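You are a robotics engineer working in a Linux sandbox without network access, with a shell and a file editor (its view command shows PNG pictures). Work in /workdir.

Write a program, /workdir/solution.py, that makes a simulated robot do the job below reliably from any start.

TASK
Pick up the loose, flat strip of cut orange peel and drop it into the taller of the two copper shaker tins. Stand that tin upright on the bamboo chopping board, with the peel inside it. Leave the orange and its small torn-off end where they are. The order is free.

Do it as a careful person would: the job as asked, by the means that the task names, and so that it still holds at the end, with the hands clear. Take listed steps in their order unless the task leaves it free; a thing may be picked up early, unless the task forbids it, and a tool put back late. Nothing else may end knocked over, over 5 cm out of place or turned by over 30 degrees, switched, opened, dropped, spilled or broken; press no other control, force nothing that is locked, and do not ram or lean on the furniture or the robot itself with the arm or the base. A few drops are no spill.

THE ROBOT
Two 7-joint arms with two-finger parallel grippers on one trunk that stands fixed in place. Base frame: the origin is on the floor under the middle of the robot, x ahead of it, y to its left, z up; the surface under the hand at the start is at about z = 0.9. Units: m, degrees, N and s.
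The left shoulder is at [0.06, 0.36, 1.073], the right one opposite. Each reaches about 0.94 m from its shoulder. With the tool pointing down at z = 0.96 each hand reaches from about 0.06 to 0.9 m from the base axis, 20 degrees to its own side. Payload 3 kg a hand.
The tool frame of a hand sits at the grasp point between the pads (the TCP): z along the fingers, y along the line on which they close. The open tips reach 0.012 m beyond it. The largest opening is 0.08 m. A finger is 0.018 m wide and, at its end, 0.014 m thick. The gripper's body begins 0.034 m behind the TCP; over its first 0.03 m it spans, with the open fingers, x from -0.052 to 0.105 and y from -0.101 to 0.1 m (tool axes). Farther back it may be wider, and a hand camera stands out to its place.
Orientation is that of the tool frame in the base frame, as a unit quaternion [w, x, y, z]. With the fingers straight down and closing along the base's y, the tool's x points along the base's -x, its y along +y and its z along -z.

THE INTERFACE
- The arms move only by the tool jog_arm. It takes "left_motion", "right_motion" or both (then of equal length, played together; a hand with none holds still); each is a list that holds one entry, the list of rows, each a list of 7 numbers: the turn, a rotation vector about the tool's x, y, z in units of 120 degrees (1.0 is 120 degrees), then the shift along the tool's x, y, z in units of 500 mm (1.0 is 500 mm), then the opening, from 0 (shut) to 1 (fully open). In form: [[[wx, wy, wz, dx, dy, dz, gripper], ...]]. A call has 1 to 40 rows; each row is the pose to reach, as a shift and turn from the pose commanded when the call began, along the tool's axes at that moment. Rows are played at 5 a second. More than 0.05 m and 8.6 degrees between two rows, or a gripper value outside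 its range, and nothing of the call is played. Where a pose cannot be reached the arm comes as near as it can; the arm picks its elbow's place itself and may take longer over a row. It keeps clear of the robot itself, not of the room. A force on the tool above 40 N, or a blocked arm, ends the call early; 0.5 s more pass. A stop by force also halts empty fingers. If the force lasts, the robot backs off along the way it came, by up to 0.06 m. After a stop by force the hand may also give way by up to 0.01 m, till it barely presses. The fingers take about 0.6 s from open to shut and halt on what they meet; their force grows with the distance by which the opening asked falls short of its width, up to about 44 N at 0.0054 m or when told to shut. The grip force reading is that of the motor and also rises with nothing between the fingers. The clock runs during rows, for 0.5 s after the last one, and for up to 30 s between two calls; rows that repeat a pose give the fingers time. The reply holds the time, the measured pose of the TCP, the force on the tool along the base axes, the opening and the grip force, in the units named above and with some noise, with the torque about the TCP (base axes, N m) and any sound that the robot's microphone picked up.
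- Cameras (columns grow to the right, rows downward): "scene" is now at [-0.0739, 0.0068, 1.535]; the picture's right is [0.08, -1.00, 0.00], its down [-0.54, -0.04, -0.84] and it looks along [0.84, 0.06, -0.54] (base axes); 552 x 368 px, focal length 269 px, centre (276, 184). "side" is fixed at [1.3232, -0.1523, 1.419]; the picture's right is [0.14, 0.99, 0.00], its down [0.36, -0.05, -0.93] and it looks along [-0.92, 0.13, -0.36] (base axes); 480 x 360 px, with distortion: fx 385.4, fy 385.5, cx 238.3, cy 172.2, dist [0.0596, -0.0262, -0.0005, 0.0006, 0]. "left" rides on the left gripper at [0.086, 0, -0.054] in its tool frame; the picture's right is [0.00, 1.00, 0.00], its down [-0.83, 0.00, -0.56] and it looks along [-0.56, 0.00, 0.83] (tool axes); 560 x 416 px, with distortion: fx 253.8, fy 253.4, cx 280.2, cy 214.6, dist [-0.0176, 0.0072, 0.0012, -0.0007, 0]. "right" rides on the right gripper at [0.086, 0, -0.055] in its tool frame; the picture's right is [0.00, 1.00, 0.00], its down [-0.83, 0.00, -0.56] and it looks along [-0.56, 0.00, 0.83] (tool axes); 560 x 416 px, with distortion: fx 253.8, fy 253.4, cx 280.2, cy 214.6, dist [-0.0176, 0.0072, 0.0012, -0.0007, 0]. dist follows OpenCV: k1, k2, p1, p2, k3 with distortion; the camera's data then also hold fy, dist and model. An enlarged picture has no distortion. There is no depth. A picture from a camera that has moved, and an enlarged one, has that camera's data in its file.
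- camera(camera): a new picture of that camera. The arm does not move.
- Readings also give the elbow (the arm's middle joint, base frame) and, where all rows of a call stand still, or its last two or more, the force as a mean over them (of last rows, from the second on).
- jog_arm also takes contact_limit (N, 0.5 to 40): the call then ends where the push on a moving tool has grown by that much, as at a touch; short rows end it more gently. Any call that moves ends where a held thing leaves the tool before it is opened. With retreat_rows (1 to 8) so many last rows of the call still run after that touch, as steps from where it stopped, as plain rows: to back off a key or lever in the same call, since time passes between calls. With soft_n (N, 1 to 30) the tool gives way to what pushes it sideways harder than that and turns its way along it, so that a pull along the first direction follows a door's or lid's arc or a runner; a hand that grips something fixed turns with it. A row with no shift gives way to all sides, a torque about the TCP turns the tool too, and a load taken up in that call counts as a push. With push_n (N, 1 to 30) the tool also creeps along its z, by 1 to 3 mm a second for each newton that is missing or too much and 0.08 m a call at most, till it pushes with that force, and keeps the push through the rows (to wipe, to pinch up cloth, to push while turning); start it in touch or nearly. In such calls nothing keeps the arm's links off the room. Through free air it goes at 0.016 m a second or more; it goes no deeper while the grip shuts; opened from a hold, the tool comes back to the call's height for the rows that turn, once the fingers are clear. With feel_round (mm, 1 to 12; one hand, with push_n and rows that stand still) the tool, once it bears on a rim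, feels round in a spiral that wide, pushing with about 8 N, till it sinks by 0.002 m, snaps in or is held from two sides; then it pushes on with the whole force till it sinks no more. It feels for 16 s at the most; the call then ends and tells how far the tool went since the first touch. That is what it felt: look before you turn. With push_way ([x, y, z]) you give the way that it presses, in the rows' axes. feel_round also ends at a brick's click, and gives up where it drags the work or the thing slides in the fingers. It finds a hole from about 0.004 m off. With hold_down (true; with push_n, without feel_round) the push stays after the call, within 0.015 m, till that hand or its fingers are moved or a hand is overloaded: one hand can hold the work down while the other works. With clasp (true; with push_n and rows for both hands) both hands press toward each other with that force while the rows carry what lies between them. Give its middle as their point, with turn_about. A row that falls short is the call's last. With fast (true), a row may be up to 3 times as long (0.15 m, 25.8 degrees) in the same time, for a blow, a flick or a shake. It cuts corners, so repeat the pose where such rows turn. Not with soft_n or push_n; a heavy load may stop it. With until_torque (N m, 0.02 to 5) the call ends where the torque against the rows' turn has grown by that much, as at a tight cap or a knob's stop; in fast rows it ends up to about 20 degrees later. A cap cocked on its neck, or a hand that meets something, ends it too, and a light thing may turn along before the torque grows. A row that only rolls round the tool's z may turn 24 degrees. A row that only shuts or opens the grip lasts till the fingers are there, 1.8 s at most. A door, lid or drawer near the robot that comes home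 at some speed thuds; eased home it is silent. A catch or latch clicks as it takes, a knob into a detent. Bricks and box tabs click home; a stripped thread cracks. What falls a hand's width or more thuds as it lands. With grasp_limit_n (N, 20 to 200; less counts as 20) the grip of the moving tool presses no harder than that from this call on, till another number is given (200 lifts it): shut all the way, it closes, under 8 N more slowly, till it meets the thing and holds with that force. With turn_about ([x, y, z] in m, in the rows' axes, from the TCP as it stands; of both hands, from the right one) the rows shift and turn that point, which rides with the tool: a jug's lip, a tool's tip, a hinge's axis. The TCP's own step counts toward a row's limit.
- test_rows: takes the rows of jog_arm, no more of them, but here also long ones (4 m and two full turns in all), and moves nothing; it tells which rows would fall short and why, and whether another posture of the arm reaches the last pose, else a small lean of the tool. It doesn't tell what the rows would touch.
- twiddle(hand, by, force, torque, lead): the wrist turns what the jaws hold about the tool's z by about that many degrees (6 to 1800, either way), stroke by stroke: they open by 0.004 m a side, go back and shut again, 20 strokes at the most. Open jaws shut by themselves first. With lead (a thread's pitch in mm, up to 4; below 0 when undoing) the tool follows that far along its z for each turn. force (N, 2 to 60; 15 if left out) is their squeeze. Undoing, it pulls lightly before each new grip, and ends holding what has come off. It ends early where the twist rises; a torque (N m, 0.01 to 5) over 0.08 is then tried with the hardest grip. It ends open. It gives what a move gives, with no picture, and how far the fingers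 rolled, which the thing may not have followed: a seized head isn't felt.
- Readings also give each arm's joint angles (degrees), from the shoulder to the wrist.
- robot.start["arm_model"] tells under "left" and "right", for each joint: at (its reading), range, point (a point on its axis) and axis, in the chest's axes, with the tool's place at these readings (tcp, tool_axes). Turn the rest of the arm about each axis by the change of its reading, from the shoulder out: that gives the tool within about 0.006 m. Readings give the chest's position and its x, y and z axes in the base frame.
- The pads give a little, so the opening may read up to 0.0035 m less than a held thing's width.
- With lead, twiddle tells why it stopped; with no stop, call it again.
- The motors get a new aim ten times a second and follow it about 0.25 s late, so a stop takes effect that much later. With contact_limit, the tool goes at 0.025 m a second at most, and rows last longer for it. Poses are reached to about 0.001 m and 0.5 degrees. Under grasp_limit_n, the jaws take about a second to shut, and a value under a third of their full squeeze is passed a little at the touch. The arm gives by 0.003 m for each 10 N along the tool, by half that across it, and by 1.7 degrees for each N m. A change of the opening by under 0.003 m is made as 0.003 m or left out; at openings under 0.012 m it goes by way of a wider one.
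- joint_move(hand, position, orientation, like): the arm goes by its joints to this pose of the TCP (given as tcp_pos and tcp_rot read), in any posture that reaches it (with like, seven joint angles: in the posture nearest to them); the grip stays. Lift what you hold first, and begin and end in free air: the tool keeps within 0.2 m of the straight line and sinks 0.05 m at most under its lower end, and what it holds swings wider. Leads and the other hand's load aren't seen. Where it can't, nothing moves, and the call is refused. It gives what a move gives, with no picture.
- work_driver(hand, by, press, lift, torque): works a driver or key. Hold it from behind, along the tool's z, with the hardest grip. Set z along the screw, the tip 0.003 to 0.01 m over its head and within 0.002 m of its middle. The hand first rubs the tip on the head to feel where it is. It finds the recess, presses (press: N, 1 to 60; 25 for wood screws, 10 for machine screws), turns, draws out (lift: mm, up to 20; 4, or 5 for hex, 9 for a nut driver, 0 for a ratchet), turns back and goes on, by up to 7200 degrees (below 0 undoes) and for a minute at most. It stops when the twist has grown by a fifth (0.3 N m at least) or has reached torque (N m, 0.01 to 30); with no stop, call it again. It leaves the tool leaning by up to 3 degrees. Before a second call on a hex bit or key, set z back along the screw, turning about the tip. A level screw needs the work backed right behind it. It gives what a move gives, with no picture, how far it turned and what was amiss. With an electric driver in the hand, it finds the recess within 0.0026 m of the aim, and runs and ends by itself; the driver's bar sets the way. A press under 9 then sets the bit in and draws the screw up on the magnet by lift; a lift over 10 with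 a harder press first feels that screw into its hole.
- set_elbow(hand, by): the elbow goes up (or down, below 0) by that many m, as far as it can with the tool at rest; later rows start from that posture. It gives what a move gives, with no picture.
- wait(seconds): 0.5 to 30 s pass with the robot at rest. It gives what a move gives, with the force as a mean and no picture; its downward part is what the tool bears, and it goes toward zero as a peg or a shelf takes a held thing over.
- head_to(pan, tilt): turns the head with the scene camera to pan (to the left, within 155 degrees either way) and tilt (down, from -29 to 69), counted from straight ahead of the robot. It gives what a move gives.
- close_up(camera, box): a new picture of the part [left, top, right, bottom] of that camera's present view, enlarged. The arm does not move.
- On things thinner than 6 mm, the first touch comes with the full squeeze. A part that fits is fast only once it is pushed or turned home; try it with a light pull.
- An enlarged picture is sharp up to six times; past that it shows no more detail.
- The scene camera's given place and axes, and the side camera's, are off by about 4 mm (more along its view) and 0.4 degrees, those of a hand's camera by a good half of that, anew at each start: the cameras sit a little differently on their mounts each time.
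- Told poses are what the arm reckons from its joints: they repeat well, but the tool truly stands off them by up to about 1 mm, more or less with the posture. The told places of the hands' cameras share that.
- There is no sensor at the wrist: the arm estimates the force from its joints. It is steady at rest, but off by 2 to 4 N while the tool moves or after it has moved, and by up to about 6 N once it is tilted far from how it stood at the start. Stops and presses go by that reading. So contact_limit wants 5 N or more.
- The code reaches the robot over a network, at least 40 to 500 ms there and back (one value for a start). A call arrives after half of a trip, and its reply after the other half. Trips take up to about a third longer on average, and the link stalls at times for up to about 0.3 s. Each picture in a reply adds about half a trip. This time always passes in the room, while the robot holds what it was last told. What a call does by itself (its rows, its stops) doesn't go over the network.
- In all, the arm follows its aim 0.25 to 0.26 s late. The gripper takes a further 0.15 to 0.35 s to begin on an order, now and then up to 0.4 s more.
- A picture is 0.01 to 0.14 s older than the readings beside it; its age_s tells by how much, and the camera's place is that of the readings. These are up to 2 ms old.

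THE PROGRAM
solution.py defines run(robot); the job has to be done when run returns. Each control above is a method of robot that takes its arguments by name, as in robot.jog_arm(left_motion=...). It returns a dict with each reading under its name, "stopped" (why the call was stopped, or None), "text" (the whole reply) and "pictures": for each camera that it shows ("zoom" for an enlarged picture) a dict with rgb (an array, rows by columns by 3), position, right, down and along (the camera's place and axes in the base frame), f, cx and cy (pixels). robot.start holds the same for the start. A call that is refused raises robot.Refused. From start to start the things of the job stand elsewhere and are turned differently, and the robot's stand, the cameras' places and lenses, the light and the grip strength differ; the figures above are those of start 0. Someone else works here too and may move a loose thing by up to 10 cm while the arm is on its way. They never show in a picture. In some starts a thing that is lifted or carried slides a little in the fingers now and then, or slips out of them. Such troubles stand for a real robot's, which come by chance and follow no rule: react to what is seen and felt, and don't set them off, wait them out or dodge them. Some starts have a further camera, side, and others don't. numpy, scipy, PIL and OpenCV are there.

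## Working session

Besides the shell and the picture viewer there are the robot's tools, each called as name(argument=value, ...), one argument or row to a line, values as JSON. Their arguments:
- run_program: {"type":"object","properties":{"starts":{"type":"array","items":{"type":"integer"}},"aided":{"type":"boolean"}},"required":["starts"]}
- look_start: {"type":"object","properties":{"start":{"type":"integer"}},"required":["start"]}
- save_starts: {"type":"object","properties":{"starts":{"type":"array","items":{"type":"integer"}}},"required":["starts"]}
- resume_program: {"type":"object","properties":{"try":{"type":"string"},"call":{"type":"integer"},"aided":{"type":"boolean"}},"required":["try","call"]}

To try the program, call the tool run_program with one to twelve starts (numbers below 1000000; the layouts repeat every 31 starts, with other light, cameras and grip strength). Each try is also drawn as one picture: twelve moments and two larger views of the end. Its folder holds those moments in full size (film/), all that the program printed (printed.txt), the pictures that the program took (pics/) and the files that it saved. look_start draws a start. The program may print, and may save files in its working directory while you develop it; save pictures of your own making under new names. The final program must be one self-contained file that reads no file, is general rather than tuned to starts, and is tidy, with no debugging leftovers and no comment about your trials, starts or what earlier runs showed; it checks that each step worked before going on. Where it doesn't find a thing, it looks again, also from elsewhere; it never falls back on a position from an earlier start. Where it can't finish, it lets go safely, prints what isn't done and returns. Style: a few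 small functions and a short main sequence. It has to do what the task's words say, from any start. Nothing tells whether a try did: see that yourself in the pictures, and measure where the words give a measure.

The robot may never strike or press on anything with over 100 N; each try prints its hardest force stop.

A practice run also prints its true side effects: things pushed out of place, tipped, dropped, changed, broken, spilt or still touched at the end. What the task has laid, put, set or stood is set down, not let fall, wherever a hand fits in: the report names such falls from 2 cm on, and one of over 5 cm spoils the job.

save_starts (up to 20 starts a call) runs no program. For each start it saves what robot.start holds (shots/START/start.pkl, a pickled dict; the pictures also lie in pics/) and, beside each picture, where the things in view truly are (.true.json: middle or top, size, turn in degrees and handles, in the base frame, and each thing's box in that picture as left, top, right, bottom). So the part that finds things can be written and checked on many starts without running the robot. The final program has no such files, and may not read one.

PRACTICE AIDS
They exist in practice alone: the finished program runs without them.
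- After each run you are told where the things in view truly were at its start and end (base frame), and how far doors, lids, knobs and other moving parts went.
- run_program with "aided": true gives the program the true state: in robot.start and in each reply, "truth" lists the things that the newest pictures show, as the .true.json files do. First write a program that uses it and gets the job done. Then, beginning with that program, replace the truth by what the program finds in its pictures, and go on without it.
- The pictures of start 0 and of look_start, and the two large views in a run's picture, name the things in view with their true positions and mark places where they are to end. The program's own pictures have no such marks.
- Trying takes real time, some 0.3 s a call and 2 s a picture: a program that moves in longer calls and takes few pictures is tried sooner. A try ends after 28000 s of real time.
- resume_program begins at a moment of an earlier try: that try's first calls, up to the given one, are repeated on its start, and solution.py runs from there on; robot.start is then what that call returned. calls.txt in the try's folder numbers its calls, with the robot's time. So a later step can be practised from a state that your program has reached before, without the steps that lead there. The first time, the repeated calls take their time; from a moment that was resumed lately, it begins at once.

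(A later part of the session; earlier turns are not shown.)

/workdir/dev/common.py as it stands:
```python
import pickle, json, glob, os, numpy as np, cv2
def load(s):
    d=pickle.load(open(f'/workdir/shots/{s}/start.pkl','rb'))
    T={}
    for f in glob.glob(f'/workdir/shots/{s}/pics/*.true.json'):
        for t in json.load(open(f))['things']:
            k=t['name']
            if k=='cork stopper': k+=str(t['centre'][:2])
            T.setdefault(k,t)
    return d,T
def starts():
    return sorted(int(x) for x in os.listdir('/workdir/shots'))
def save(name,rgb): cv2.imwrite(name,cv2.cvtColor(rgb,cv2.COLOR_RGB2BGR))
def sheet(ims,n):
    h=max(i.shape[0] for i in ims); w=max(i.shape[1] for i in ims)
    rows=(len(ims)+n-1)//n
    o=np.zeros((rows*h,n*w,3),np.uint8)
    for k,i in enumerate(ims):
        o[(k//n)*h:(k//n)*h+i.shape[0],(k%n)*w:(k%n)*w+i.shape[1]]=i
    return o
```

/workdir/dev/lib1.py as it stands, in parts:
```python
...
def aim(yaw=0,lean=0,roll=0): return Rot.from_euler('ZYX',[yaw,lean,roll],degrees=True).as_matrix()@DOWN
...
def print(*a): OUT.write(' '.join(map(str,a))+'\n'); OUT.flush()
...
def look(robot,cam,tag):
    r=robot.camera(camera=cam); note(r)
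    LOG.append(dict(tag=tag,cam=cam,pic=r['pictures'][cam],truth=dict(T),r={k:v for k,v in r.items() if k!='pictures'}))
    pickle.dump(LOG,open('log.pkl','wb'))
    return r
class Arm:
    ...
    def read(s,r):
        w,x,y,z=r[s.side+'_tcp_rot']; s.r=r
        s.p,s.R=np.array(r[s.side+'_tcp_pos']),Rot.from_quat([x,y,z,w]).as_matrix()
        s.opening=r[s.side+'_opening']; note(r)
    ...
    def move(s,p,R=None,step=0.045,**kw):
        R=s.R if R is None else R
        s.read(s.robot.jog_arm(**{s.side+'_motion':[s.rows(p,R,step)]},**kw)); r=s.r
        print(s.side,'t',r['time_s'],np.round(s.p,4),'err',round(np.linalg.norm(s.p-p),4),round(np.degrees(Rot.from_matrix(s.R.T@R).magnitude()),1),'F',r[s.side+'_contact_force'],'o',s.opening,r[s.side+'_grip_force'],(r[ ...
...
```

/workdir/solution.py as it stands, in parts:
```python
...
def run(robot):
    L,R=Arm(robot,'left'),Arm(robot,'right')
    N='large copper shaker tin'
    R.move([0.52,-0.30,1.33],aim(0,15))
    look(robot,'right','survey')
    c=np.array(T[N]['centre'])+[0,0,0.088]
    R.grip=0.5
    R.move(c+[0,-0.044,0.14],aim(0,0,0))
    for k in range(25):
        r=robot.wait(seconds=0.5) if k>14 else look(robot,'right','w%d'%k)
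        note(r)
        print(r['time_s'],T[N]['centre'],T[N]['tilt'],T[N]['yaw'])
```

run_program(
  starts=[3,10],
  aided=true,
)

```text
start 3: the program crashed; ended at 3 s after 4 calls; force stops 0; side effects: none; picture: runs/008_start3/film.png
truly, at the start (base frame, m): orange peel middle [0.701, 0.151, 0.923]; large copper shaker tin middle [0.542, -0.257, 0.988], turned 82.0 degrees; chopping board top [0.628, 0.142, 0.918], turned 88.0 degrees; cork stopper middle [0.75, -0.139, 1.158], turned 129.0 degrees; bitters cap middle [0.67, -0.146, 1.062], turned 112.0 degrees; half-lifted orange peel middle [0.668, 0.163, 0.968], turned 90.0 degrees; part-peeled orange middle [0.641, 0.187, 0.955], turned 90.0 degrees; cork stopper middle [0.854, -0.209, 1.158], turned 142.0 degrees; bitters bottle middle [0.67, -0.146, 0.984], turned 112.0 degrees; gilt rocks glass middle [0.535, -0.45, 0.946], turned 110.0 degrees; bamboo chopping board middle [0.628, 0.142, 0.909], turned 88.0 degrees; gilt glass mug middle [0.686, -0.344, 0.946], turned 18.0 degrees; rye whiskey bottle middle [0.75, -0.139, 1.029], turned 129.0 degrees; tall copper jigger middle [0.65, -0.515, 0.961], turned 90.0 degrees; small copper shaker tin middle [0.525, -0.565, 0.964], turned 90.0 degrees
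truly, at the end (base frame, m): orange peel middle [0.701, 0.151, 0.923]; large copper shaker tin middle [0.542, -0.257, 0.988], turned 82.0 degrees; chopping board top [0.628, 0.142, 0.918], turned 88.0 degrees; bitters cap middle [0.67, -0.146, 1.062], turned 112.0 degrees; cork stopper middle [0.75, -0.139, 1.158], turned 129.0 degrees; gilt glass mug middle [0.686, -0.344, 0.946], turned 18.0 degrees; bitters bottle middle [0.67, -0.146, 0.984], turned 112.0 degrees; gilt rocks glass middle [0.535, -0.45, 0.946], turned 110.0 degrees; cork stopper middle [0.854, -0.209, 1.158], turned 142.0 degrees; rye whiskey bottle middle [0.75, -0.139, 1.029], turned 129.0 degrees; tall copper jigger middle [0.65, -0.515, 0.961], turned 90.0 degrees; small copper shaker tin middle [0.525, -0.565, 0.964], turned 90.0 degrees; half-lifted orange peel middle [0.668, 0.163, 0.968], turned 90.0 degrees; part-peeled orange middle [0.641, 0.187, 0.955], turned 90.0 degrees; torn orange end middle [0.582, -0.067, 0.917], turned 90.0 degrees; wheat whiskey bottle middle [0.854, -0.209, 1.029], turned 142.0 degrees
Traceback (most recent call last):
  File "solution.py", line 49, in run
    print(r['time_s'],T[N]['centre'],T[N]['tilt'],T[N]['yaw'])
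          ~^^^^^^^^^^
KeyError: 'time_s'

start 10: the program crashed; ended at 4 s after 4 calls; force stops 0; side effects: none; picture: runs/008_start10/film.png
truly, at the start (base frame, m): orange peel middle [0.701, 0.201, 0.923]; large copper shaker tin middle [0.524, -0.142, 0.988], turned 116.0 degrees; chopping board top [0.628, 0.192, 0.918], turned 88.0 degrees; cork stopper middle [0.75, -0.089, 1.158], turned 129.0 degrees; bitters cap middle [0.67, -0.096, 1.062], turned 112.0 degrees; half-lifted orange peel middle [0.668, 0.213, 0.968], turned 90.0 degrees; part-peeled orange middle [0.641, 0.237, 0.955], turned 90.0 degrees; bamboo chopping board middle [0.628, 0.192, 0.909], turned 88.0 degrees; cork stopper middle [0.854, -0.159, 1.158], turned 142.0 degrees
truly, at the end (base frame, m): orange peel middle [0.701, 0.201, 0.923]; large copper shaker tin middle [0.524, -0.142, 0.988], turned 116.0 degrees; chopping board top [0.628, 0.192, 0.918], turned 88.0 degrees; bitters cap middle [0.67, -0.096, 1.062], turned 112.0 degrees; cork stopper middle [0.75, -0.089, 1.158], turned 129.0 degrees; bitters bottle middle [0.67, -0.096, 0.984], turned 112.0 degrees; rye whiskey bottle middle [0.75, -0.089, 1.029], turned 129.0 degrees; cork stopper middle [0.854, -0.159, 1.158], turned 142.0 degrees; gilt glass mug middle [0.686, -0.294, 0.946], turned 18.0 degrees; torn orange end middle [0.582, -0.017, 0.917], turned 90.0 degrees; gilt rocks glass middle [0.535, -0.4, 0.946], turned 110.0 degrees; tall copper jigger middle [0.65, -0.465, 0.961], turned 90.0 degrees; wheat whiskey bottle middle [0.854, -0.159, 1.029], turned 142.0 degrees; half-lifted orange peel middle [0.668, 0.213, 0.968], turned 90.0 degrees; part-peeled orange middle [0.641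, 0.237, 0.955], turned 90.0 degrees; small copper shaker tin middle [0.525, -0.515, 0.964], turned 90.0 degrees
Traceback (most recent call last):
  File "solution.py", line 49, in run
    print(r['time_s'],T[N]['centre'],T[N]['tilt'],T[N]['yaw'])
          ~^^^^^^^^^^
KeyError: 'time_s'
```

```bash
cd /workdir && grep -hv TRUTH runs/008_start3/out.txt runs/008_start10/out.txt | cut -c1-100
```

```text
right t 1.2 [ 0.5201 -0.2997  1.3299] err 0.0003 0.2 F [1.5, 1.8, 1.2] o 0.0801 0.0  []
right t 2.6 [ 0.542  -0.301   1.2163] err 0.0003 0.4 F [0.5, 0.9, -0.6] o 0.04 0.1  []
right t 2.0 [ 0.5202 -0.3006  1.3303] err 0.0007 0.1 F [1.4, 0.5, 0.3] o 0.0799 0.1  []
right t 3.9 [ 0.5241 -0.1848  1.216 ] err 0.0012 0.4 F [-0.3, -1.6, 0.0] o 0.0401 0.0  []
```

```bash
cd /workdir && sed -i "s/print(r\['time_s'\],T/print(r.get('time_s'),T/; s/r=robot.wait(seconds=0.5) if k>14 else look(robot,'right','w%d'%k)/r=robot.wait(seconds=0.5) if k>7 and k%2 else look(robot,'right','w%d'%k)/" solution.py && tail -5 solution.py
```

```text
    R.move(c+[0,-0.044,0.14],aim(0,0,0))
    for k in range(25):
        r=robot.wait(seconds=0.5) if k>7 and k%2 else look(robot,'right','w%d'%k)
        note(r)
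        print(r.get('time_s'),T[N]['centre'],T[N]['tilt'],T[N]['yaw'])
```

run_program(
  starts=[3,10],
  aided=true,
)

```text
start 3: the program ran to its end; ended at 13 s after 28 calls; force stops 0; side effects: none; picture: runs/009_start3/film.png
truly, at the start (base frame, m): orange peel middle [0.701, 0.151, 0.923]; large copper shaker tin middle [0.542, -0.257, 0.988], turned 82.0 degrees; chopping board top [0.628, 0.142, 0.918], turned 88.0 degrees; cork stopper middle [0.75, -0.139, 1.158], turned 129.0 degrees; bitters cap middle [0.67, -0.146, 1.062], turned 112.0 degrees; half-lifted orange peel middle [0.668, 0.163, 0.968], turned 90.0 degrees; part-peeled orange middle [0.641, 0.187, 0.955], turned 90.0 degrees; cork stopper middle [0.854, -0.209, 1.158], turned 142.0 degrees; bitters bottle middle [0.67, -0.146, 0.984], turned 112.0 degrees; gilt rocks glass middle [0.535, -0.45, 0.946], turned 110.0 degrees; bamboo chopping board middle [0.628, 0.142, 0.909], turned 88.0 degrees; gilt glass mug middle [0.686, -0.344, 0.946], turned 18.0 degrees; rye whiskey bottle middle [0.75, -0.139, 1.029], turned 129.0 degrees; tall copper jigger middle [0.65, -0.515, 0.961], turned 90.0 degrees; small copper shaker tin middle [0.525, -0.565, 0.964], turned 90.0 degrees
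truly, at the end (base frame, m): orange peel middle [0.701, 0.151, 0.923]; large copper shaker tin middle [0.542, -0.257, 0.988], turned 82.0 degrees; chopping board top [0.628, 0.142, 0.918], turned 88.0 degrees; bitters cap middle [0.67, -0.146, 1.062], turned 112.0 degrees; cork stopper middle [0.75, -0.139, 1.158], turned 129.0 degrees; gilt glass mug middle [0.686, -0.344, 0.946], turned 18.0 degrees; bitters bottle middle [0.67, -0.146, 0.984], turned 112.0 degrees; gilt rocks glass middle [0.535, -0.45, 0.946], turned 110.0 degrees; cork stopper middle [0.854, -0.209, 1.158], turned 142.0 degrees; rye whiskey bottle middle [0.75, -0.139, 1.029], turned 129.0 degrees; tall copper jigger middle [0.65, -0.515, 0.961], turned 90.0 degrees; small copper shaker tin middle [0.525, -0.565, 0.964], turned 90.0 degrees; half-lifted orange peel middle [0.668, 0.163, 0.968], turned 90.0 degrees; part-peeled orange middle [0.641, 0.187, 0.955], turned 90.0 degrees; torn orange end middle [0.582, -0.067, 0.917], turned 90.0 degrees; wheat whiskey bottle middle [0.854, -0.209, 1.029], turned 142.0 degrees

start 10: the program ran to its end; ended at 15 s after 28 calls; force stops 0; side effects: none; picture: runs/009_start10/film.png
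truly, at the start (base frame, m): orange peel middle [0.701, 0.201, 0.923]; large copper shaker tin middle [0.524, -0.142, 0.988], turned 116.0 degrees; chopping board top [0.628, 0.192, 0.918], turned 88.0 degrees; cork stopper middle [0.75, -0.089, 1.158], turned 129.0 degrees; bitters cap middle [0.67, -0.096, 1.062], turned 112.0 degrees; half-lifted orange peel middle [0.668, 0.213, 0.968], turned 90.0 degrees; part-peeled orange middle [0.641, 0.237, 0.955], turned 90.0 degrees; bamboo chopping board middle [0.628, 0.192, 0.909], turned 88.0 degrees; cork stopper middle [0.854, -0.159, 1.158], turned 142.0 degrees
truly, at the end (base frame, m): orange peel middle [0.701, 0.201, 0.923]; large copper shaker tin middle [0.524, -0.142, 0.988], turned 116.0 degrees; chopping board top [0.628, 0.192, 0.918], turned 88.0 degrees; bitters cap middle [0.67, -0.096, 1.062], turned 112.0 degrees; cork stopper middle [0.75, -0.089, 1.158], turned 129.0 degrees; bitters bottle middle [0.67, -0.096, 0.984], turned 112.0 degrees; rye whiskey bottle middle [0.75, -0.089, 1.029], turned 129.0 degrees; cork stopper middle [0.854, -0.159, 1.158], turned 142.0 degrees; gilt glass mug middle [0.686, -0.294, 0.946], turned 18.0 degrees; torn orange end middle [0.582, -0.017, 0.917], turned 90.0 degrees; gilt rocks glass middle [0.535, -0.4, 0.946], turned 110.0 degrees; tall copper jigger middle [0.65, -0.465, 0.961], turned 90.0 degrees; wheat whiskey bottle middle [0.854, -0.159, 1.029], turned 142.0 degrees; half-lifted orange peel middle [0.668, 0.213, 0.968], turned 90.0 degrees; part-peeled orange middle [0.641, 0.237, 0.955], turned 90.0 degrees; small copper shaker tin middle [0.525, -0.515, 0.964], turned 90.0 degrees
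```

```bash
cd /workdir && for s in 3 10; do grep -hv TRUTH runs/009_start$s/out.txt | cut -c1-100; tr '\n' ';' < runs/009_start$s/calls.txt | cut -c1-300; echo; done
```

```text
right t 1.2 [ 0.5201 -0.2997  1.3299] err 0.0003 0.2 F [1.5, 1.8, 1.2] o 0.0801 0.0  []
right t 2.6 [ 0.542  -0.301   1.2163] err 0.0003 0.4 F [0.5, 0.9, -0.6] o 0.04 0.1  []
None [0.542, -0.257, 0.988] 0 82.0
None [0.542, -0.257, 0.988] 0 82.0
None [0.542, -0.257, 0.988] 0 82.0
None [0.542, -0.257, 0.988] 0 82.0
None [0.542, -0.257, 0.988] 0 82.0
None [0.542, -0.257, 0.988] 0 82.0
None [0.542, -0.257, 0.988] 0 82.0
None [0.542, -0.257, 0.988] 0 82.0
None [0.542, -0.257, 0.988] 0 82.0
4.7 [0.542, -0.257, 0.988] 0 82.0
None [0.542, -0.257, 0.988] 0 82.0
5.8 [0.542, -0.257, 0.988] 0 82.0
None [0.542, -0.257, 0.988] 0 82.0
7.0 [0.542, -0.257, 0.988] 0 82.0
None [0.542, -0.257, 0.988] 0 82.0
8.2 [0.542, -0.257, 0.988] 0 82.0
None [0.542, -0.257, 0.988] 0 82.0
9.4 [0.542, -0.257, 0.988] 0 82.0
None [0.542, -0.257, 0.988] 0 82.0
10.6 [0.542, -0.257, 0.988] 0 82.0
None [0.542, -0.257, 0.988] 0 82.0
11.7 [0.542, -0.257, 0.988] 0 82.0
None [0.542, -0.257, 0.988] 0 82.0
12.9 [0.542, -0.257, 0.988] 0 82.0
None [0.542, -0.257, 0.988] 0 82.0
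1 1.2 s jog_arm;2 1.2 s camera;3 2.6 s jog_arm;4 2.7 s camera;5 2.8 s camera;6 2.9 s camera;7 3.0 s camera;8 3.1 s camera;9 3.2 s camera;10 3.4 s camera;11 3.5 s camera;12 3.6 s camera;13 4.7 s wait;14 4.7 s camera;15 5.8 s wait;16 5.9 s camera;17 7.0 s wait;18 7.1 s camera;19 8.2 s wait;20 8.3 s ca

right t 2.0 [ 0.52   -0.3002  1.3303] err 0.0004 0.3 F [1.5, 0.4, 0.2] o 0.0799 0.1  []
right t 3.9 [ 0.5237 -0.1857  1.2159] err 0.0004 0.5 F [-0.5, -2.2, 0.0] o 0.0401 0.0  []
None [0.524, -0.142, 0.988] 0 116.0
None [0.524, -0.142, 0.988] 0 116.0
None [0.524, -0.142, 0.988] 0 116.0
None [0.524, -0.142, 0.988] 0 116.0
None [0.524, -0.142, 0.988] 0 116.0
None [0.524, -0.142, 0.988] 0 116.0
None [0.524, -0.142, 0.988] 0 116.0
None [0.524, -0.142, 0.988] 0 116.0
None [0.524, -0.142, 0.988] 0 116.0
6.2 [0.524, -0.142, 0.988] 0 116.0
None [0.524, -0.142, 0.988] 0 116.0
7.4 [0.524, -0.142, 0.988] 0 116.0
None [0.524, -0.142, 0.988] 0 116.0
8.6 [0.524, -0.142, 0.988] 0 116.0
None [0.524, -0.142, 0.988] 0 116.0
9.9 [0.524, -0.142, 0.988] 0 116.0
None [0.524, -0.142, 0.988] 0 116.0
11.2 [0.524, -0.142, 0.988] 0 116.0
None [0.524, -0.142, 0.988] 0 116.0
12.4 [0.524, -0.142, 0.988] 0 116.0
None [0.524, -0.142, 0.988] 0 116.0
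13.6 [0.524, -0.142, 0.988] 0 116.0
None [0.524, -0.142, 0.988] 0 116.0
14.8 [0.524, -0.142, 0.988] 0 116.0
None [0.524, -0.142, 0.988] 0 116.0
1 2.0 s jog_arm;2 2.1 s camera;3 3.9 s jog_arm;4 4.0 s camera;5 4.1 s camera;6 4.2 s camera;7 4.4 s camera;8 4.5 s camera;9 4.6 s camera;10 4.8 s camera;11 4.9 s camera;12 5.0 s camera;13 6.2 s wait;14 6.3 s camera;15 7.4 s wait;16 7.5 s camera;17 8.6 s wait;18 8.7 s camera;19 9.9 s wait;20 10.0 s c
```

```bash
cd /workdir && head -10 runs/007_start3/calls.txt; head -10 runs/007_start10/calls.txt; cat dev/lib1.py > solution.py; cat >> solution.py <<'E'
def run(robot):
    N='large copper shaker tin'
    for k in range(30):
        r=look(robot,'right','w%d'%k)
        print(k,T[N]['centre'],T[N]['tilt'],T[N]['yaw'])
E
```

```text
1 1.2 s head_to
2 2.8 s jog_arm
3 4.1 s jog_arm
4 4.2 s camera
5 4.3 s camera
6 4.4 s camera
7 5.9 s jog_arm
8 6.0 s camera
9 7.4 s jog_arm
10 7.4 s camera
1 1.2 s head_to
2 2.9 s jog_arm
3 4.8 s jog_arm
4 4.9 s camera
5 5.1 s camera
6 5.3 s camera
7 7.1 s jog_arm
8 7.2 s camera
9 8.6 s jog_arm
10 8.7 s camera
```

resume_program(
  try="007_start3",
  call=7,
  aided=true,
)

```text
start 3: the program ran to its end; ended at 9 s after 30 calls; force stops 0; side effects: none; picture: runs/010_start3/film.png
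truly, at the start (base frame, m): orange peel middle [0.701, 0.151, 0.923]; large copper shaker tin middle [0.542, -0.257, 0.988], turned 82.0 degrees; chopping board top [0.628, 0.142, 0.918], turned 88.0 degrees; cork stopper middle [0.75, -0.139, 1.158], turned 129.0 degrees; bitters cap middle [0.67, -0.146, 1.062], turned 112.0 degrees; half-lifted orange peel middle [0.668, 0.163, 0.968], turned 90.0 degrees; part-peeled orange middle [0.641, 0.187, 0.955], turned 90.0 degrees; cork stopper middle [0.854, -0.209, 1.158], turned 142.0 degrees; bitters bottle middle [0.67, -0.146, 0.984], turned 112.0 degrees; gilt rocks glass middle [0.535, -0.45, 0.946], turned 110.0 degrees; bamboo chopping board middle [0.628, 0.142, 0.909], turned 88.0 degrees; gilt glass mug middle [0.686, -0.344, 0.946], turned 18.0 degrees; rye whiskey bottle middle [0.75, -0.139, 1.029], turned 129.0 degrees; tall copper jigger middle [0.65, -0.515, 0.961], turned 90.0 degrees; small copper shaker tin middle [0.525, -0.565, 0.964], turned 90.0 degrees
truly, at the end (base frame, m): orange peel middle [0.701, 0.151, 0.923]; large copper shaker tin middle [0.542, -0.257, 0.988], turned 82.0 degrees; chopping board top [0.628, 0.142, 0.918], turned 88.0 degrees; bitters cap middle [0.67, -0.146, 1.062], turned 112.0 degrees; cork stopper middle [0.75, -0.139, 1.158], turned 129.0 degrees; gilt glass mug middle [0.686, -0.344, 0.946], turned 18.0 degrees; bitters bottle middle [0.67, -0.146, 0.984], turned 112.0 degrees; gilt rocks glass middle [0.535, -0.45, 0.946], turned 110.0 degrees; cork stopper middle [0.854, -0.209, 1.158], turned 142.0 degrees; part-peeled orange middle [0.641, 0.187, 0.955], turned 90.0 degrees; rye whiskey bottle middle [0.75, -0.139, 1.029], turned 129.0 degrees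; tall copper jigger middle [0.65, -0.515, 0.961], turned 90.0 degrees; half-lifted orange peel middle [0.668, 0.163, 0.968], turned 90.0 degrees; small copper shaker tin middle [0.525, -0.565, 0.964], turned 90.0 degrees; torn orange end middle [0.582, -0.067, 0.917], turned 90.0 degrees; wheat whiskey bottle middle [0.854, -0.209, 1.029], turned 142.0 degrees
truly, parts that move: syrup pump slides from 0 (shut) to 13 (open) mm: -0 at the start, -0 to -0 on the way, -0 at the end
```

```bash
cd /workdir && d=$(ls -d runs/* | tail -1); echo $d; grep -hv TRUTH $d/out.txt | cut -c1-100; tr '\n' ';' < $d/calls.txt | cut -c1-700
```

```text
runs/010_start3
0 [0.542, -0.257, 0.988] 0 82.0
1 [0.542, -0.257, 0.988] 0 82.0
2 [0.542, -0.257, 0.988] 0 82.0
3 [0.542, -0.257, 0.988] 0 82.0
4 [0.542, -0.257, 0.988] 0 82.0
5 [0.542, -0.257, 0.988] 0 82.0
6 [0.542, -0.257, 0.988] 0 82.0
7 [0.542, -0.257, 0.988] 0 82.0
8 [0.542, -0.257, 0.988] 0 82.0
9 [0.542, -0.257, 0.988] 0 82.0
10 [0.542, -0.257, 0.988] 0 82.0
11 [0.542, -0.257, 0.988] 0 82.0
12 [0.542, -0.257, 0.988] 0 82.0
13 [0.542, -0.257, 0.988] 0 82.0
14 [0.542, -0.257, 0.988] 0 82.0
15 [0.542, -0.257, 0.988] 0 82.0
16 [0.542, -0.257, 0.988] 0 82.0
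17 [0.542, -0.257, 0.988] 0 82.0
18 [0.542, -0.257, 0.988] 0 82.0
19 [0.542, -0.257, 0.988] 0 82.0
20 [0.542, -0.257, 0.988] 0 82.0
21 [0.542, -0.257, 0.988] 0 82.0
22 [0.542, -0.257, 0.988] 0 82.0
23 [0.542, -0.257, 0.988] 0 82.0
24 [0.542, -0.257, 0.988] 0 82.0
25 [0.542, -0.257, 0.988] 0 82.0
26 [0.542, -0.257, 0.988] 0 82.0
27 [0.542, -0.257, 0.988] 0 82.0
28 [0.542, -0.257, 0.988] 0 82.0
29 [0.542, -0.257, 0.988] 0 82.0
1 1.2 s head_to;2 2.8 s jog_arm;3 4.1 s jog_arm;4 4.2 s camera;5 4.3 s camera;6 4.4 s camera;7 5.9 s jog_arm;8 6.0 s camera;9 6.1 s camera;10 6.2 s camera;11 6.3 s camera;12 6.4 s camera;13 6.5 s camera;14 6.6 s camera;15 6.7 s camera;16 6.8 s camera;17 7.0 s camera;18 7.1 s camera;19 7.2 s camera;20 7.3 s camera;21 7.4 s camera;22 7.5 s camera;23 7.6 s camera;24 7.7 s camera;25 7.8 s camera;26 8.0 s camera;27 8.1 s camera;28 8.2 s camera;29 8.3 s camera;30 8.4 s camera;31 8.5 s camera;32 8.6 s camera;33 8.7 s camera;34 8.9 s camera;35 9.0 s camera;36 9.1 s camera;37 9.2 s camera;
```

```bash
cd /workdir && cat dev/lib1.py > solution.py; cat >> solution.py <<'E'
def run(robot):
    N='large copper shaker tin'
    look(robot,'right','a')
    R=Arm(robot,'right') if 'right_tcp_pos' in robot.start else None
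    R.grip=0.5
    c=np.array(T[N]['centre'])+[0,0,0.088]
    for h in [0.12,0.10,0.08,0.07,0.06,0.05,0.04]:
        R.move(c+[0,-0.048,h],aim(0,0,5))
        for k in range(5):
            r=look(robot,'right','w%d'%k)
            print(h,k,T[N]['centre'],T[N]['tilt'],T[N]['yaw'])
        if T[N]['tilt']>30: break
E
```

```text
(no output)
```

resume_program(
  try="007_start3",
  call=7,
  aided=true,
)

```text
start 3: the program ran to its end; ended at 14 s after 37 calls; force stops 0; side effects: tin large tipped; picture: runs/011_start3/film.png
truly, at the start (base frame, m): orange peel middle [0.701, 0.151, 0.923]; large copper shaker tin middle [0.542, -0.257, 0.988], turned 82.0 degrees; chopping board top [0.628, 0.142, 0.918], turned 88.0 degrees; cork stopper middle [0.75, -0.139, 1.158], turned 129.0 degrees; bitters cap middle [0.67, -0.146, 1.062], turned 112.0 degrees; half-lifted orange peel middle [0.668, 0.163, 0.968], turned 90.0 degrees; part-peeled orange middle [0.641, 0.187, 0.955], turned 90.0 degrees; cork stopper middle [0.854, -0.209, 1.158], turned 142.0 degrees; bitters bottle middle [0.67, -0.146, 0.984], turned 112.0 degrees; gilt rocks glass middle [0.535, -0.45, 0.946], turned 110.0 degrees; bamboo chopping board middle [0.628, 0.142, 0.909], turned 88.0 degrees; gilt glass mug middle [0.686, -0.344, 0.946], turned 18.0 degrees; rye whiskey bottle middle [0.75, -0.139, 1.029], turned 129.0 degrees; tall copper jigger middle [0.65, -0.515, 0.961], turned 90.0 degrees; small copper shaker tin middle [0.525, -0.565, 0.964], turned 90.0 degrees
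truly, at the end (base frame, m): orange peel middle [0.701, 0.151, 0.923]; large copper shaker tin middle [0.562, -0.088, 0.954], turned 73.0 degrees; chopping board top [0.628, 0.142, 0.918], turned 88.0 degrees; bitters cap middle [0.67, -0.146, 1.062], turned 112.0 degrees; gilt glass mug middle [0.686, -0.344, 0.946], turned 18.0 degrees; gilt rocks glass middle [0.535, -0.45, 0.946], turned 110.0 degrees; bitters bottle middle [0.67, -0.146, 0.984], turned 112.0 degrees; cork stopper middle [0.75, -0.139, 1.158], turned 129.0 degrees; tall copper jigger middle [0.65, -0.515, 0.961], turned 90.0 degrees; rye whiskey bottle middle [0.75, -0.139, 1.029], turned 129.0 degrees; small copper shaker tin middle [0.525, -0.565, 0.964], turned 90.0 degrees; cork stopper middle [0.854, -0.209, 1.158], turned 142.0 degrees; torn orange end middle [0.602, -0.056, 0.918], turned 66.0 degrees; part-peeled orange middle [0.641, 0.187, 0.955], turned 90.0 degrees; half-lifted orange peel middle [0.668, 0.163, 0.968], turned 90.0 degrees; wheat whiskey bottle middle [0.854, -0.209, 1.029], turned 142.0 degrees
```

```bash
cd /workdir && d=$(ls -d runs/* | tail -1); echo $d; cat $d/out.txt | cut -c1-120
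```

```text
runs/011_start3
right t 7.0 [ 0.542  -0.3052  1.1953] err 0.0007 0.5 F [0.7, 2.4, 1.6] o 0.04 0.1  []
0.12 0 [0.542, -0.257, 0.988] 0 82.0
0.12 1 [0.542, -0.257, 0.988] 0 82.0
0.12 2 [0.542, -0.257, 0.988] 0 82.0
0.12 3 [0.542, -0.257, 0.988] 0 82.0
0.12 4 [0.542, -0.257, 0.988] 0 82.0
right t 8.3 [ 0.5426 -0.304   1.1767] err 0.0014 0.4 F [-0.4, 3.1, 0.3] o 0.04 0.0  []
0.1 0 [0.542, -0.257, 0.988] 0 82.0
0.1 1 [0.542, -0.257, 0.988] 0 82.0
0.1 2 [0.542, -0.257, 0.988] 0 82.0
0.1 3 [0.542, -0.257, 0.988] 0 82.0
0.1 4 [0.542, -0.257, 0.988] 0 82.0
right t 9.6 [ 0.542  -0.3057  1.1562] err 0.0007 0.3 F [1.3, 0.8, 0.8] o 0.04 0.1  []
0.08 0 [0.542, -0.257, 0.988] 0 82.0
0.08 1 [0.542, -0.257, 0.988] 0 82.0
0.08 2 [0.542, -0.257, 0.988] 0 82.0
0.08 3 [0.542, -0.257, 0.988] 0 82.0
0.08 4 [0.542, -0.257, 0.988] 0 82.0
right t 10.9 [ 0.5413 -0.3046  1.1456] err 0.0009 0.4 F [0.6, 0.6, 1.0] o 0.04 0.1  []
0.07 0 [0.542, -0.257, 0.988] 0 82.0
0.07 1 [0.542, -0.257, 0.988] 0 82.0
0.07 2 [0.542, -0.257, 0.988] 0 82.0
0.07 3 [0.542, -0.257, 0.988] 0 82.0
0.07 4 [0.542, -0.257, 0.988] 0 82.0
right t 12.2 [ 0.5425 -0.3051  1.1359] err 0.0005 0.4 F [0.7, -0.4, 1.2] o 0.04 0.1  []
0.06 0 [0.542, -0.257, 0.988] 0 82.0
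0.06 1 [0.542, -0.257, 0.988] 0 82.0
0.06 2 [0.542, -0.257, 0.988] 0 82.0
0.06 3 [0.542, -0.257, 0.988] 0 82.0
0.06 4 [0.542, -0.257, 0.988] 0 82.0
   TRUTH large copper shaker tin [0.542, -0.257, 0.988] -> [0.55, -0.211, 0.988] 0 
right t 13.6 [ 0.5414 -0.3054  1.126 ] err 0.0007 0.2 F [1.5, 2.3, -1.2] o 0.04 0.1  []
   TRUTH large copper shaker tin [0.55, -0.211, 0.988] -> [0.552, -0.195, 0.992] 11 
0.05 0 [0.552, -0.195, 0.992] 11 83.0
   TRUTH large copper shaker tin [0.552, -0.195, 0.992] -> [0.555, -0.175, 0.993] 23 
0.05 1 [0.555, -0.175, 0.993] 23 83.0
   TRUTH large copper shaker tin [0.555, -0.175, 0.993] -> [0.557, -0.163, 0.99] 31 
0.05 2 [0.557, -0.163, 0.99] 31 83.0
   TRUTH large copper shaker tin [0.557, -0.163, 0.99] -> [0.561, -0.141, 0.982] 45 
0.05 3 [0.561, -0.141, 0.982] 45 84.0
   TRUTH large copper shaker tin [0.561, -0.141, 0.982] -> [0.566, -0.103, 0.961] 67 
   TRUTH torn orange end [0.582, -0.067, 0.917] -> [0.583, -0.062, 0.919] 16 
0.05 4 [0.566, -0.103, 0.961] 67 82.0
```

```bash
cd /workdir && cat dev/lib1.py > solution.py; cat >> solution.py <<'E'
def run(robot):
    N='large copper shaker tin'
    look(robot,'right','a')
    R=Arm(robot,'right')
    R.grip=0.5
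    c=np.array(T[N]['centre'])+[0,0,0.088]
    rows=R.rows(c+[0,-0.048,0.035],aim(0,0,5),0.045)
    R.read(robot.jog_arm(right_motion=[rows+[rows[-1]]*10]))
    print(R.r['text'])
    for k in range(8):
        r=look(robot,'right','w%d'%k)
        print(k,T[N]['centre'],T[N]['tilt'],T[N]['yaw'])
E
```

```text
(no output)
```

resume_program(
  try="007_start3",
  call=7,
  aided=true,
)

```text
start 3: the program ran to its end; ended at 10 s after 10 calls; force stops 0; side effects: none; picture: runs/012_start3/film.png
truly, at the start (base frame, m): orange peel middle [0.701, 0.151, 0.923]; large copper shaker tin middle [0.542, -0.257, 0.988], turned 82.0 degrees; chopping board top [0.628, 0.142, 0.918], turned 88.0 degrees; cork stopper middle [0.75, -0.139, 1.158], turned 129.0 degrees; bitters cap middle [0.67, -0.146, 1.062], turned 112.0 degrees; half-lifted orange peel middle [0.668, 0.163, 0.968], turned 90.0 degrees; part-peeled orange middle [0.641, 0.187, 0.955], turned 90.0 degrees; cork stopper middle [0.854, -0.209, 1.158], turned 142.0 degrees; bitters bottle middle [0.67, -0.146, 0.984], turned 112.0 degrees; gilt rocks glass middle [0.535, -0.45, 0.946], turned 110.0 degrees; bamboo chopping board middle [0.628, 0.142, 0.909], turned 88.0 degrees; gilt glass mug middle [0.686, -0.344, 0.946], turned 18.0 degrees; rye whiskey bottle middle [0.75, -0.139, 1.029], turned 129.0 degrees; tall copper jigger middle [0.65, -0.515, 0.961], turned 90.0 degrees; small copper shaker tin middle [0.525, -0.565, 0.964], turned 90.0 degrees
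truly, at the end (base frame, m): orange peel middle [0.701, 0.151, 0.923]; large copper shaker tin middle [0.557, -0.158, 0.988], turned 72.0 degrees; chopping board top [0.628, 0.142, 0.918], turned 88.0 degrees; bitters cap middle [0.67, -0.146, 1.062], turned 112.0 degrees; gilt glass mug middle [0.686, -0.344, 0.946], turned 18.0 degrees; gilt rocks glass middle [0.535, -0.45, 0.946], turned 110.0 degrees; bitters bottle middle [0.67, -0.146, 0.984], turned 112.0 degrees; cork stopper middle [0.75, -0.139, 1.158], turned 129.0 degrees; tall copper jigger middle [0.65, -0.515, 0.961], turned 90.0 degrees; rye whiskey bottle middle [0.75, -0.139, 1.029], turned 129.0 degrees; small copper shaker tin middle [0.525, -0.565, 0.964], turned 90.0 degrees; torn orange end middle [0.582, -0.067, 0.917], turned 90.0 degrees; cork stopper middle [0.854, -0.209, 1.158], turned 142.0 degrees; part-peeled orange middle [0.641, 0.187, 0.955], turned 90.0 degrees; wheat whiskey bottle middle [0.854, -0.209, 1.029], turned 142.0 degrees; half-lifted orange peel middle [0.668, 0.163, 0.968], turned 90.0 degrees
```

```bash
cd /workdir && d=$(ls -d runs/* | tail -1); echo $d; cat $d/out.txt | grep -v -E "^left|^chest|^head" | cut -c1-120
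```

```text
runs/012_start3
   TRUTH large copper shaker tin [0.542, -0.257, 0.988] -> [0.557, -0.158, 0.988] 0 
time_s: 9.4
right_tcp_pos: [0.5427, -0.3047, 1.1109]
right_tcp_rot: [0.0, 0.004, 0.999, 0.046]
right_contact_force: [0.1, 2.3, 0.1]
right_mean force: [0.05, 2.29, 0.09]
right_wrist_torque: [-0.25, 0.11, -0.02]
right_opening: 0.04
right_grip_force: 0.1
right_joint angles: [3.0, -12.6, 1.6, 126.8, 6.2, 65.3, 2.4]
right_elbow: [0.072, -0.3568, 1.3991]
right joints allow a turn about the tool's z of: [120.0, -210.0]
0 [0.557, -0.158, 0.988] 0 72.0
1 [0.557, -0.158, 0.988] 0 72.0
2 [0.557, -0.158, 0.988] 0 72.0
3 [0.557, -0.158, 0.988] 0 72.0
4 [0.557, -0.158, 0.988] 0 72.0
5 [0.557, -0.158, 0.988] 0 72.0
6 [0.557, -0.158, 0.988] 0 72.0
7 [0.557, -0.158, 0.988] 0 72.0
```

```bash
cd /workdir/dev && cat >> common.py <<'E'
def log(run): return pickle.load(open(f'/workdir/runs/{run}/log.pkl','rb'))
def small(im,s): return cv2.resize(np.ascontiguousarray(im),None,fx=s,fy=s,interpolation=cv2.INTER_AREA)
E
python3 -c "
from common import *
ims=[]
for tag in ['inside_zoom']:
  for s in [1,2,4,5,6,7,8,9]:
    ims+=[small(e['pic']['rgb'],.55) for e in log(f'007_start{s}') if e['tag']==tag]
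for tag,cam in [('survey','scene'),('survey','left'),('survey','right'),('tin_high','right'),('tin_hover','right'),('tin_in','right'),('tin_lift','right'),('tin_carry','right')]:
    ims+=[small(e['pic']['rgb'],.55) for e in log(f'007_start1') if e['tag']==tag and e['cam']==cam]
save('s.png',sheet(ims,4))"
```

```text
(no output)
```

View /workdir/dev/s.png

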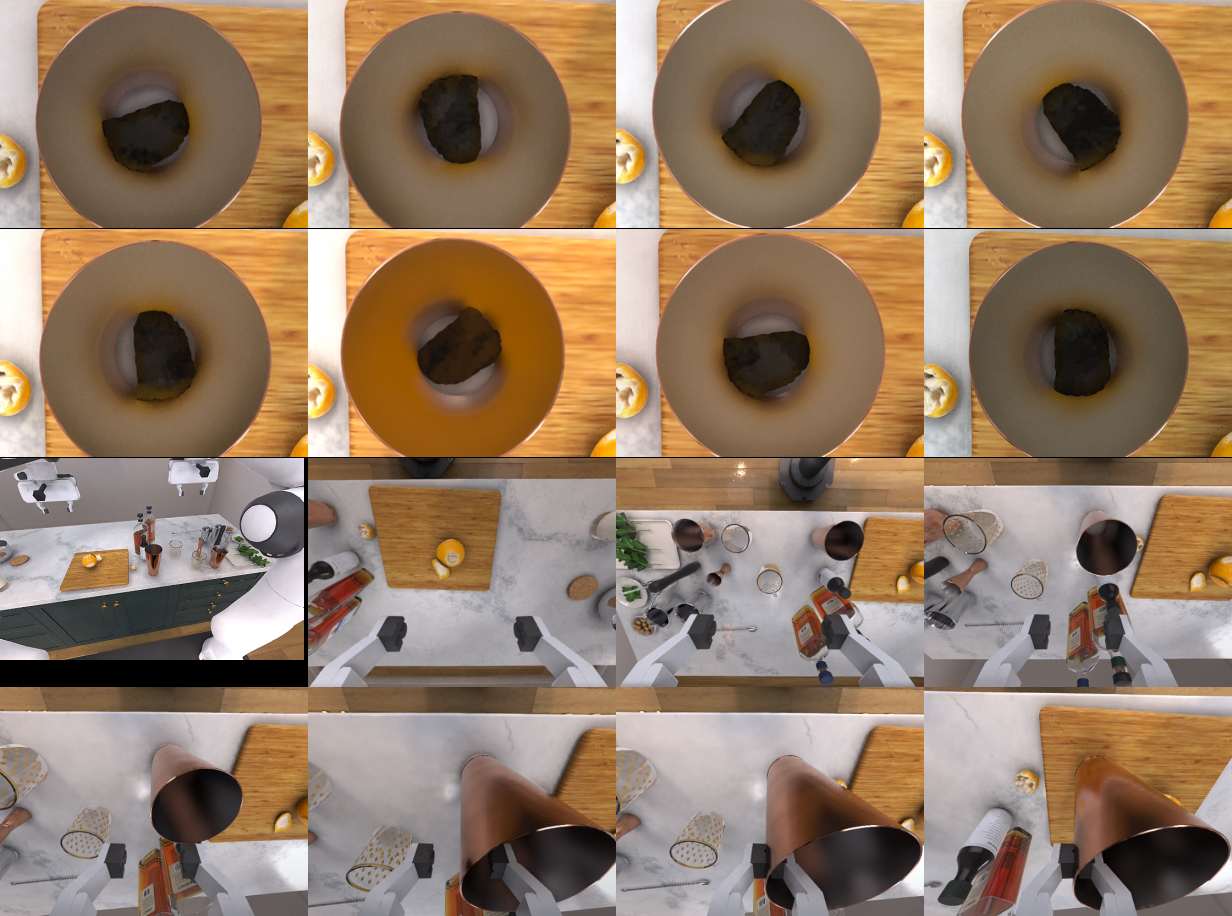

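```bash
cd /workdir/dev && cat > per.py <<'E'
import cv2, numpy as np
from scipy import ndimage
from collections import namedtuple
COUNTER_Z=0.90
Rim=namedtuple('Rim','centre radius score')

def project(picture, points):
    """Pixel columns and rows of points given in the base frame."""
    rays = np.asarray(points, float) - picture["position"]
    depth = np.maximum(rays @ picture["along"], 1e-3)
    x, y = (np.clip(rays @ picture[axis] / depth, -2, 2) for axis in ("right", "down"))
    k1, k2, p1, p2, _ = picture.get("dist", np.zeros(5))
    r2 = x * x + y * y
    gain = 1 + k1 * r2 + k2 * r2 * r2
    u = x * gain + 2 * p1 * x * y + p2 * (r2 + 2 * x * x)
    v = y * gain + 2 * p2 * x * y + p1 * (r2 + 2 * y * y)
    return picture["cx"] + picture["f"] * u - 0.5, picture["cy"] + picture.get("fy", picture["f"]) * v - 0.5

def plan_view(picture, centre, span, cell):
    """A picture laid flat on the level plane through centre: colours, cell places, cells in view."""
    xs, ys = (np.arange(-round(s / cell), round(s / cell) + 1) * cell for s in np.broadcast_to(span, 2))
    grid = centre + np.stack(np.meshgrid(xs, ys, [0.0], indexing="ij"), -1)[:, :, 0]
    u, v = (a.astype(np.float32) for a in project(picture, grid))
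    rgb = np.asarray(picture["rgb"], np.float32)
    seen = (u >= 0) & (u <= rgb.shape[1] - 1) & (v >= 0) & (v <= rgb.shape[0] - 1)
    return cv2.remap(rgb, u, v, cv2.INTER_LINEAR, borderMode=cv2.BORDER_REPLICATE), grid, seen

def ring_votes(picture, centre, span, cell, radii):
    """For each radius and cell: how well edges in the picture follow a level circle there."""
    view, grid, seen = plan_view(picture, centre, span, cell)
    tone = cv2.GaussianBlur(np.log(view + 15), (0, 0), 0.8)
    slope = np.gradient(tone, axis=0) + 1j * np.gradient(tone, axis=1)
    edge = (slope ** 2).mean(2) * seen
    strength = np.sqrt(np.abs(edge))
    edge = edge / (strength + 1e-6) / (0.5 * strength + cv2.GaussianBlur(strength, (0, 0), 2.5) + 0.015)
    reach = np.arange(-int(max(radii) / cell) - 3, int(max(radii) / cell) + 4)
    offset = reach[:, None] + 1j * reach
    votes = []
    for radius in radii:
        ring = np.exp(-0.5 * ((np.abs(offset) - radius / cell) / 0.7) ** 2)
        kernel = ring / ring.sum() * np.exp(2j * np.angle(offset))
        votes.append(sum(cv2.filter2D(part(edge).astype(np.float32), -1, part(kernel), borderType=cv2.BORDER_CONSTANT) for part in (np.real, np.imag)))
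    return np.array(votes), grid

def find_rims(pictures, centre, span, cell, heights, radii, n=4):
    best=None
    S=[];
    for z in heights:
        found=[ring_votes(p, np.r_[centre[:2], z], span, cell, radii) for p in pictures]
        v=np.sort(np.maximum([f[0] for f in found],0),axis=0)[-2:]
        S.append(np.sqrt(v[0]*v[-1]))
    S=np.array(S); grid=found[0][1]; out=[]
    for _ in range(n):
        k,r,i,j=np.unravel_index(S.argmax(),S.shape)
        out.append(Rim(np.r_[grid[i,j,:2],heights[k]],radii[r],float(S[k,r,i,j])))
        S[:,:,np.linalg.norm(grid-grid[i,j],axis=2)<0.07]=0
    return out
E
cat > t1.py <<'E'
from common import *; from per import *; import time
for s in starts():
    d,T=load(s); P=d['pictures']
    t=time.time()
    rims=find_rims([P['scene'],P['left'],P['right']],np.array([0.58,-0.2,0]),(0.26,0.55),0.003,np.arange(1.0,1.125,0.006),[0.042,0.045])
    c=np.array(T['large copper shaker tin']['centre'])+[0,0,.088]
    print(s,round(time.time()-t,1),' | '.join(('TIN%s r%.3f'%(np.round((r.centre-c)*1000).astype(int),r.radius) if np.linalg.norm(r.centre-c)<.03 else '%s'%np.round(r.centre,2))+' %.2f'%r.score for r in rims[:3]))
E
python3 t1.py
```

```text
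0 1.2 TIN[-1 -1  2] r0.045 0.78 | [ 0.78 -0.63  1.01] 0.61 | [ 0.66 -0.35  1.  ] 0.60
1 1.1 TIN[-1  0  2] r0.045 0.71 | [ 0.62 -0.3   1.  ] 0.58 | [ 0.73 -0.57  1.01] 0.46
2 1.1 TIN[-3 -1  2] r0.045 0.83 | [ 0.66 -0.4   1.  ] 0.65 | [ 0.77 -0.66  1.02] 0.43
3 1.1 TIN[-4 -3  2] r0.045 0.73 | [ 0.78 -0.63  1.01] 0.50 | [ 0.53 -0.57  1.02] 0.43
4 1.1 TIN[ 0  4 -4] r0.045 0.75 | [ 0.66 -0.29  1.  ] 0.63 | [ 0.78 -0.57  1.01] 0.52
5 1.1 TIN[0 0 2] r0.045 0.80 | [ 0.66 -0.35  1.  ] 0.59 | [ 0.78 -0.62  1.01] 0.49
6 1.1 TIN[-12  -2  14] r0.042 0.66 | [ 0.65 -0.4   1.01] 0.51 | [ 0.53 -0.5   1.  ] 0.38
7 1.1 TIN[1 3 2] r0.045 0.75 | [ 0.62 -0.3   1.  ] 0.60 | [ 0.48 -0.51  1.03] 0.45
8 1.1 TIN[-5  1  8] r0.042 0.80 | [ 0.66 -0.34  1.01] 0.55 | [ 0.53 -0.44  1.  ] 0.46
9 1.1 TIN[0 0 2] r0.045 0.82 | [ 0.67 -0.35  1.  ] 0.55 | [ 0.78 -0.62  1.01] 0.48
10 1.1 TIN[-10   2  14] r0.042 0.78 | [ 0.66 -0.29  1.  ] 0.53 | [ 0.52 -0.51  1.03] 0.41
11 1.1 TIN[0 1 2] r0.045 0.85 | [ 0.61 -0.39  1.  ] 0.61 | [ 0.48 -0.61  1.03] 0.33
12 1.1 TIN[-1 -1  2] r0.045 0.86 | [ 0.61 -0.34  1.  ] 0.56 | [ 0.73 -0.64  1.  ] 0.43
13 1.1 TIN[ 5 -4 -4] r0.045 0.61 | [ 0.79 -0.64  1.  ] 0.42 | [ 0.53 -0.58  1.02] 0.42
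14 1.1 TIN[ 1 -2 -4] r0.045 0.74 | [ 0.61 -0.34  1.01] 0.54 | [ 0.73 -0.63  1.01] 0.42
15 1.1 TIN[-3 -1  8] r0.045 0.52 | [ 0.62 -0.4   1.  ] 0.44 | [ 0.48 -0.5   1.  ] 0.42
16 1.1 TIN[ 3 -1  2] r0.042 0.71 | [ 0.67 -0.35  1.  ] 0.59 | [ 0.53 -0.45  1.  ] 0.40
17 1.1 TIN[ 2  1 -4] r0.045 0.84 | [ 0.66 -0.34  1.01] 0.53 | [ 0.52 -0.56  1.04] 0.51
18 1.1 TIN[1 1 2] r0.045 0.75 | [ 0.66 -0.3   1.  ] 0.59 | [ 0.77 -0.57  1.02] 0.47
19 1.1 TIN[-1  1 -4] r0.045 0.87 | [ 0.66 -0.34  1.  ] 0.58 | [ 0.77 -0.62  1.01] 0.53
20 1.1 TIN[-1 -1 -4] r0.045 0.56 | [ 0.61 -0.4   1.  ] 0.36 | [ 0.74 -0.68  1.  ] 0.33
21 1.1 TIN[-1  0 -4] r0.045 0.80 | [ 0.61 -0.29  1.  ] 0.48 | [ 0.48 -0.52  1.01] 0.44
22 1.1 TIN[ 1 -2 -4] r0.045 0.77 | [ 0.79 -0.64  1.  ] 0.51 | [ 0.66 -0.34  1.  ] 0.43
23 1.1 TIN[-3  0  8] r0.042 0.80 | [ 0.72 -0.67  1.02] 0.51 | [ 0.48 -0.5   1.  ] 0.49
24 1.1 TIN[ 3 -2 -4] r0.045 0.65 | [ 0.66 -0.29  1.  ] 0.42 | [ 0.68 -0.11  1.01] 0.37
25 1.1 TIN[ 0 -1 -4] r0.045 0.70 | [ 0.61 -0.4   1.  ] 0.51 | [ 0.73 -0.67  1.01] 0.50
26 1.2 TIN[1 3 2] r0.045 0.60 | [ 0.66 -0.34  1.  ] 0.48 | [ 0.52 -0.43  1.01] 0.43
27 1.2 TIN[ 1  2 -4] r0.045 0.70 | [ 0.66 -0.29  1.  ] 0.49 | [ 0.53 -0.52  1.02] 0.47
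28 1.2 TIN[-6  2 14] r0.042 0.68 | [ 0.62 -0.35  1.  ] 0.58 | [ 0.47 -0.56  1.04] 0.47
29 1.2 TIN[ 1  0 -4] r0.045 0.82 | [ 0.79 -0.63  1.  ] 0.60 | [ 0.53 -0.57  1.02] 0.47
30 1.2 TIN[ 3 -2  2] r0.042 0.71 | [ 0.67 -0.35  1.  ] 0.61 | [ 0.77 -0.62  1.02] 0.47
31 1.2 TIN[-1  5  2] r0.045 0.71 | [ 0.66 -0.34  1.  ] 0.52 | [ 0.77 -0.61  1.02] 0.41
32 1.2 TIN[ 5  3 -4] r0.045 0.70 | [ 0.47 -0.5   1.04] 0.47 | [ 0.61 -0.3   1.  ] 0.44
33 1.2 TIN[  6  -1 -10] r0.045 0.81 | [ 0.79 -0.68  1.  ] 0.39 | [ 0.66 -0.4   1.  ] 0.37
34 1.1 TIN[-4 -3  8] r0.042 0.77 | [ 0.77 -0.62  1.02] 0.43 | [ 0.53 -0.57  1.03] 0.39
35 1.2 TIN[ 3 -5 -4] r0.045 0.70 | [ 0.67 -0.3   1.  ] 0.48 | [ 0.53 -0.53  1.02] 0.48
36 1.2 TIN[-3  0  2] r0.042 0.57 | [ 0.66 -0.34  1.  ] 0.45 | [ 0.53 -0.57  1.02] 0.41
37 1.2 TIN[-3 -5  2] r0.045 0.61 | [ 0.66 -0.4   1.  ] 0.45 | [ 0.78 -0.68  1.01] 0.34
38 1.2 TIN[ 4 -3 -4] r0.045 0.75 | [ 0.61 -0.3   1.  ] 0.51 | [ 0.72 -0.57  1.01] 0.43
39 1.2 TIN[-2  1  2] r0.045 0.82 | [ 0.66 -0.34  1.  ] 0.51 | [ 0.53 -0.56  1.02] 0.43
```

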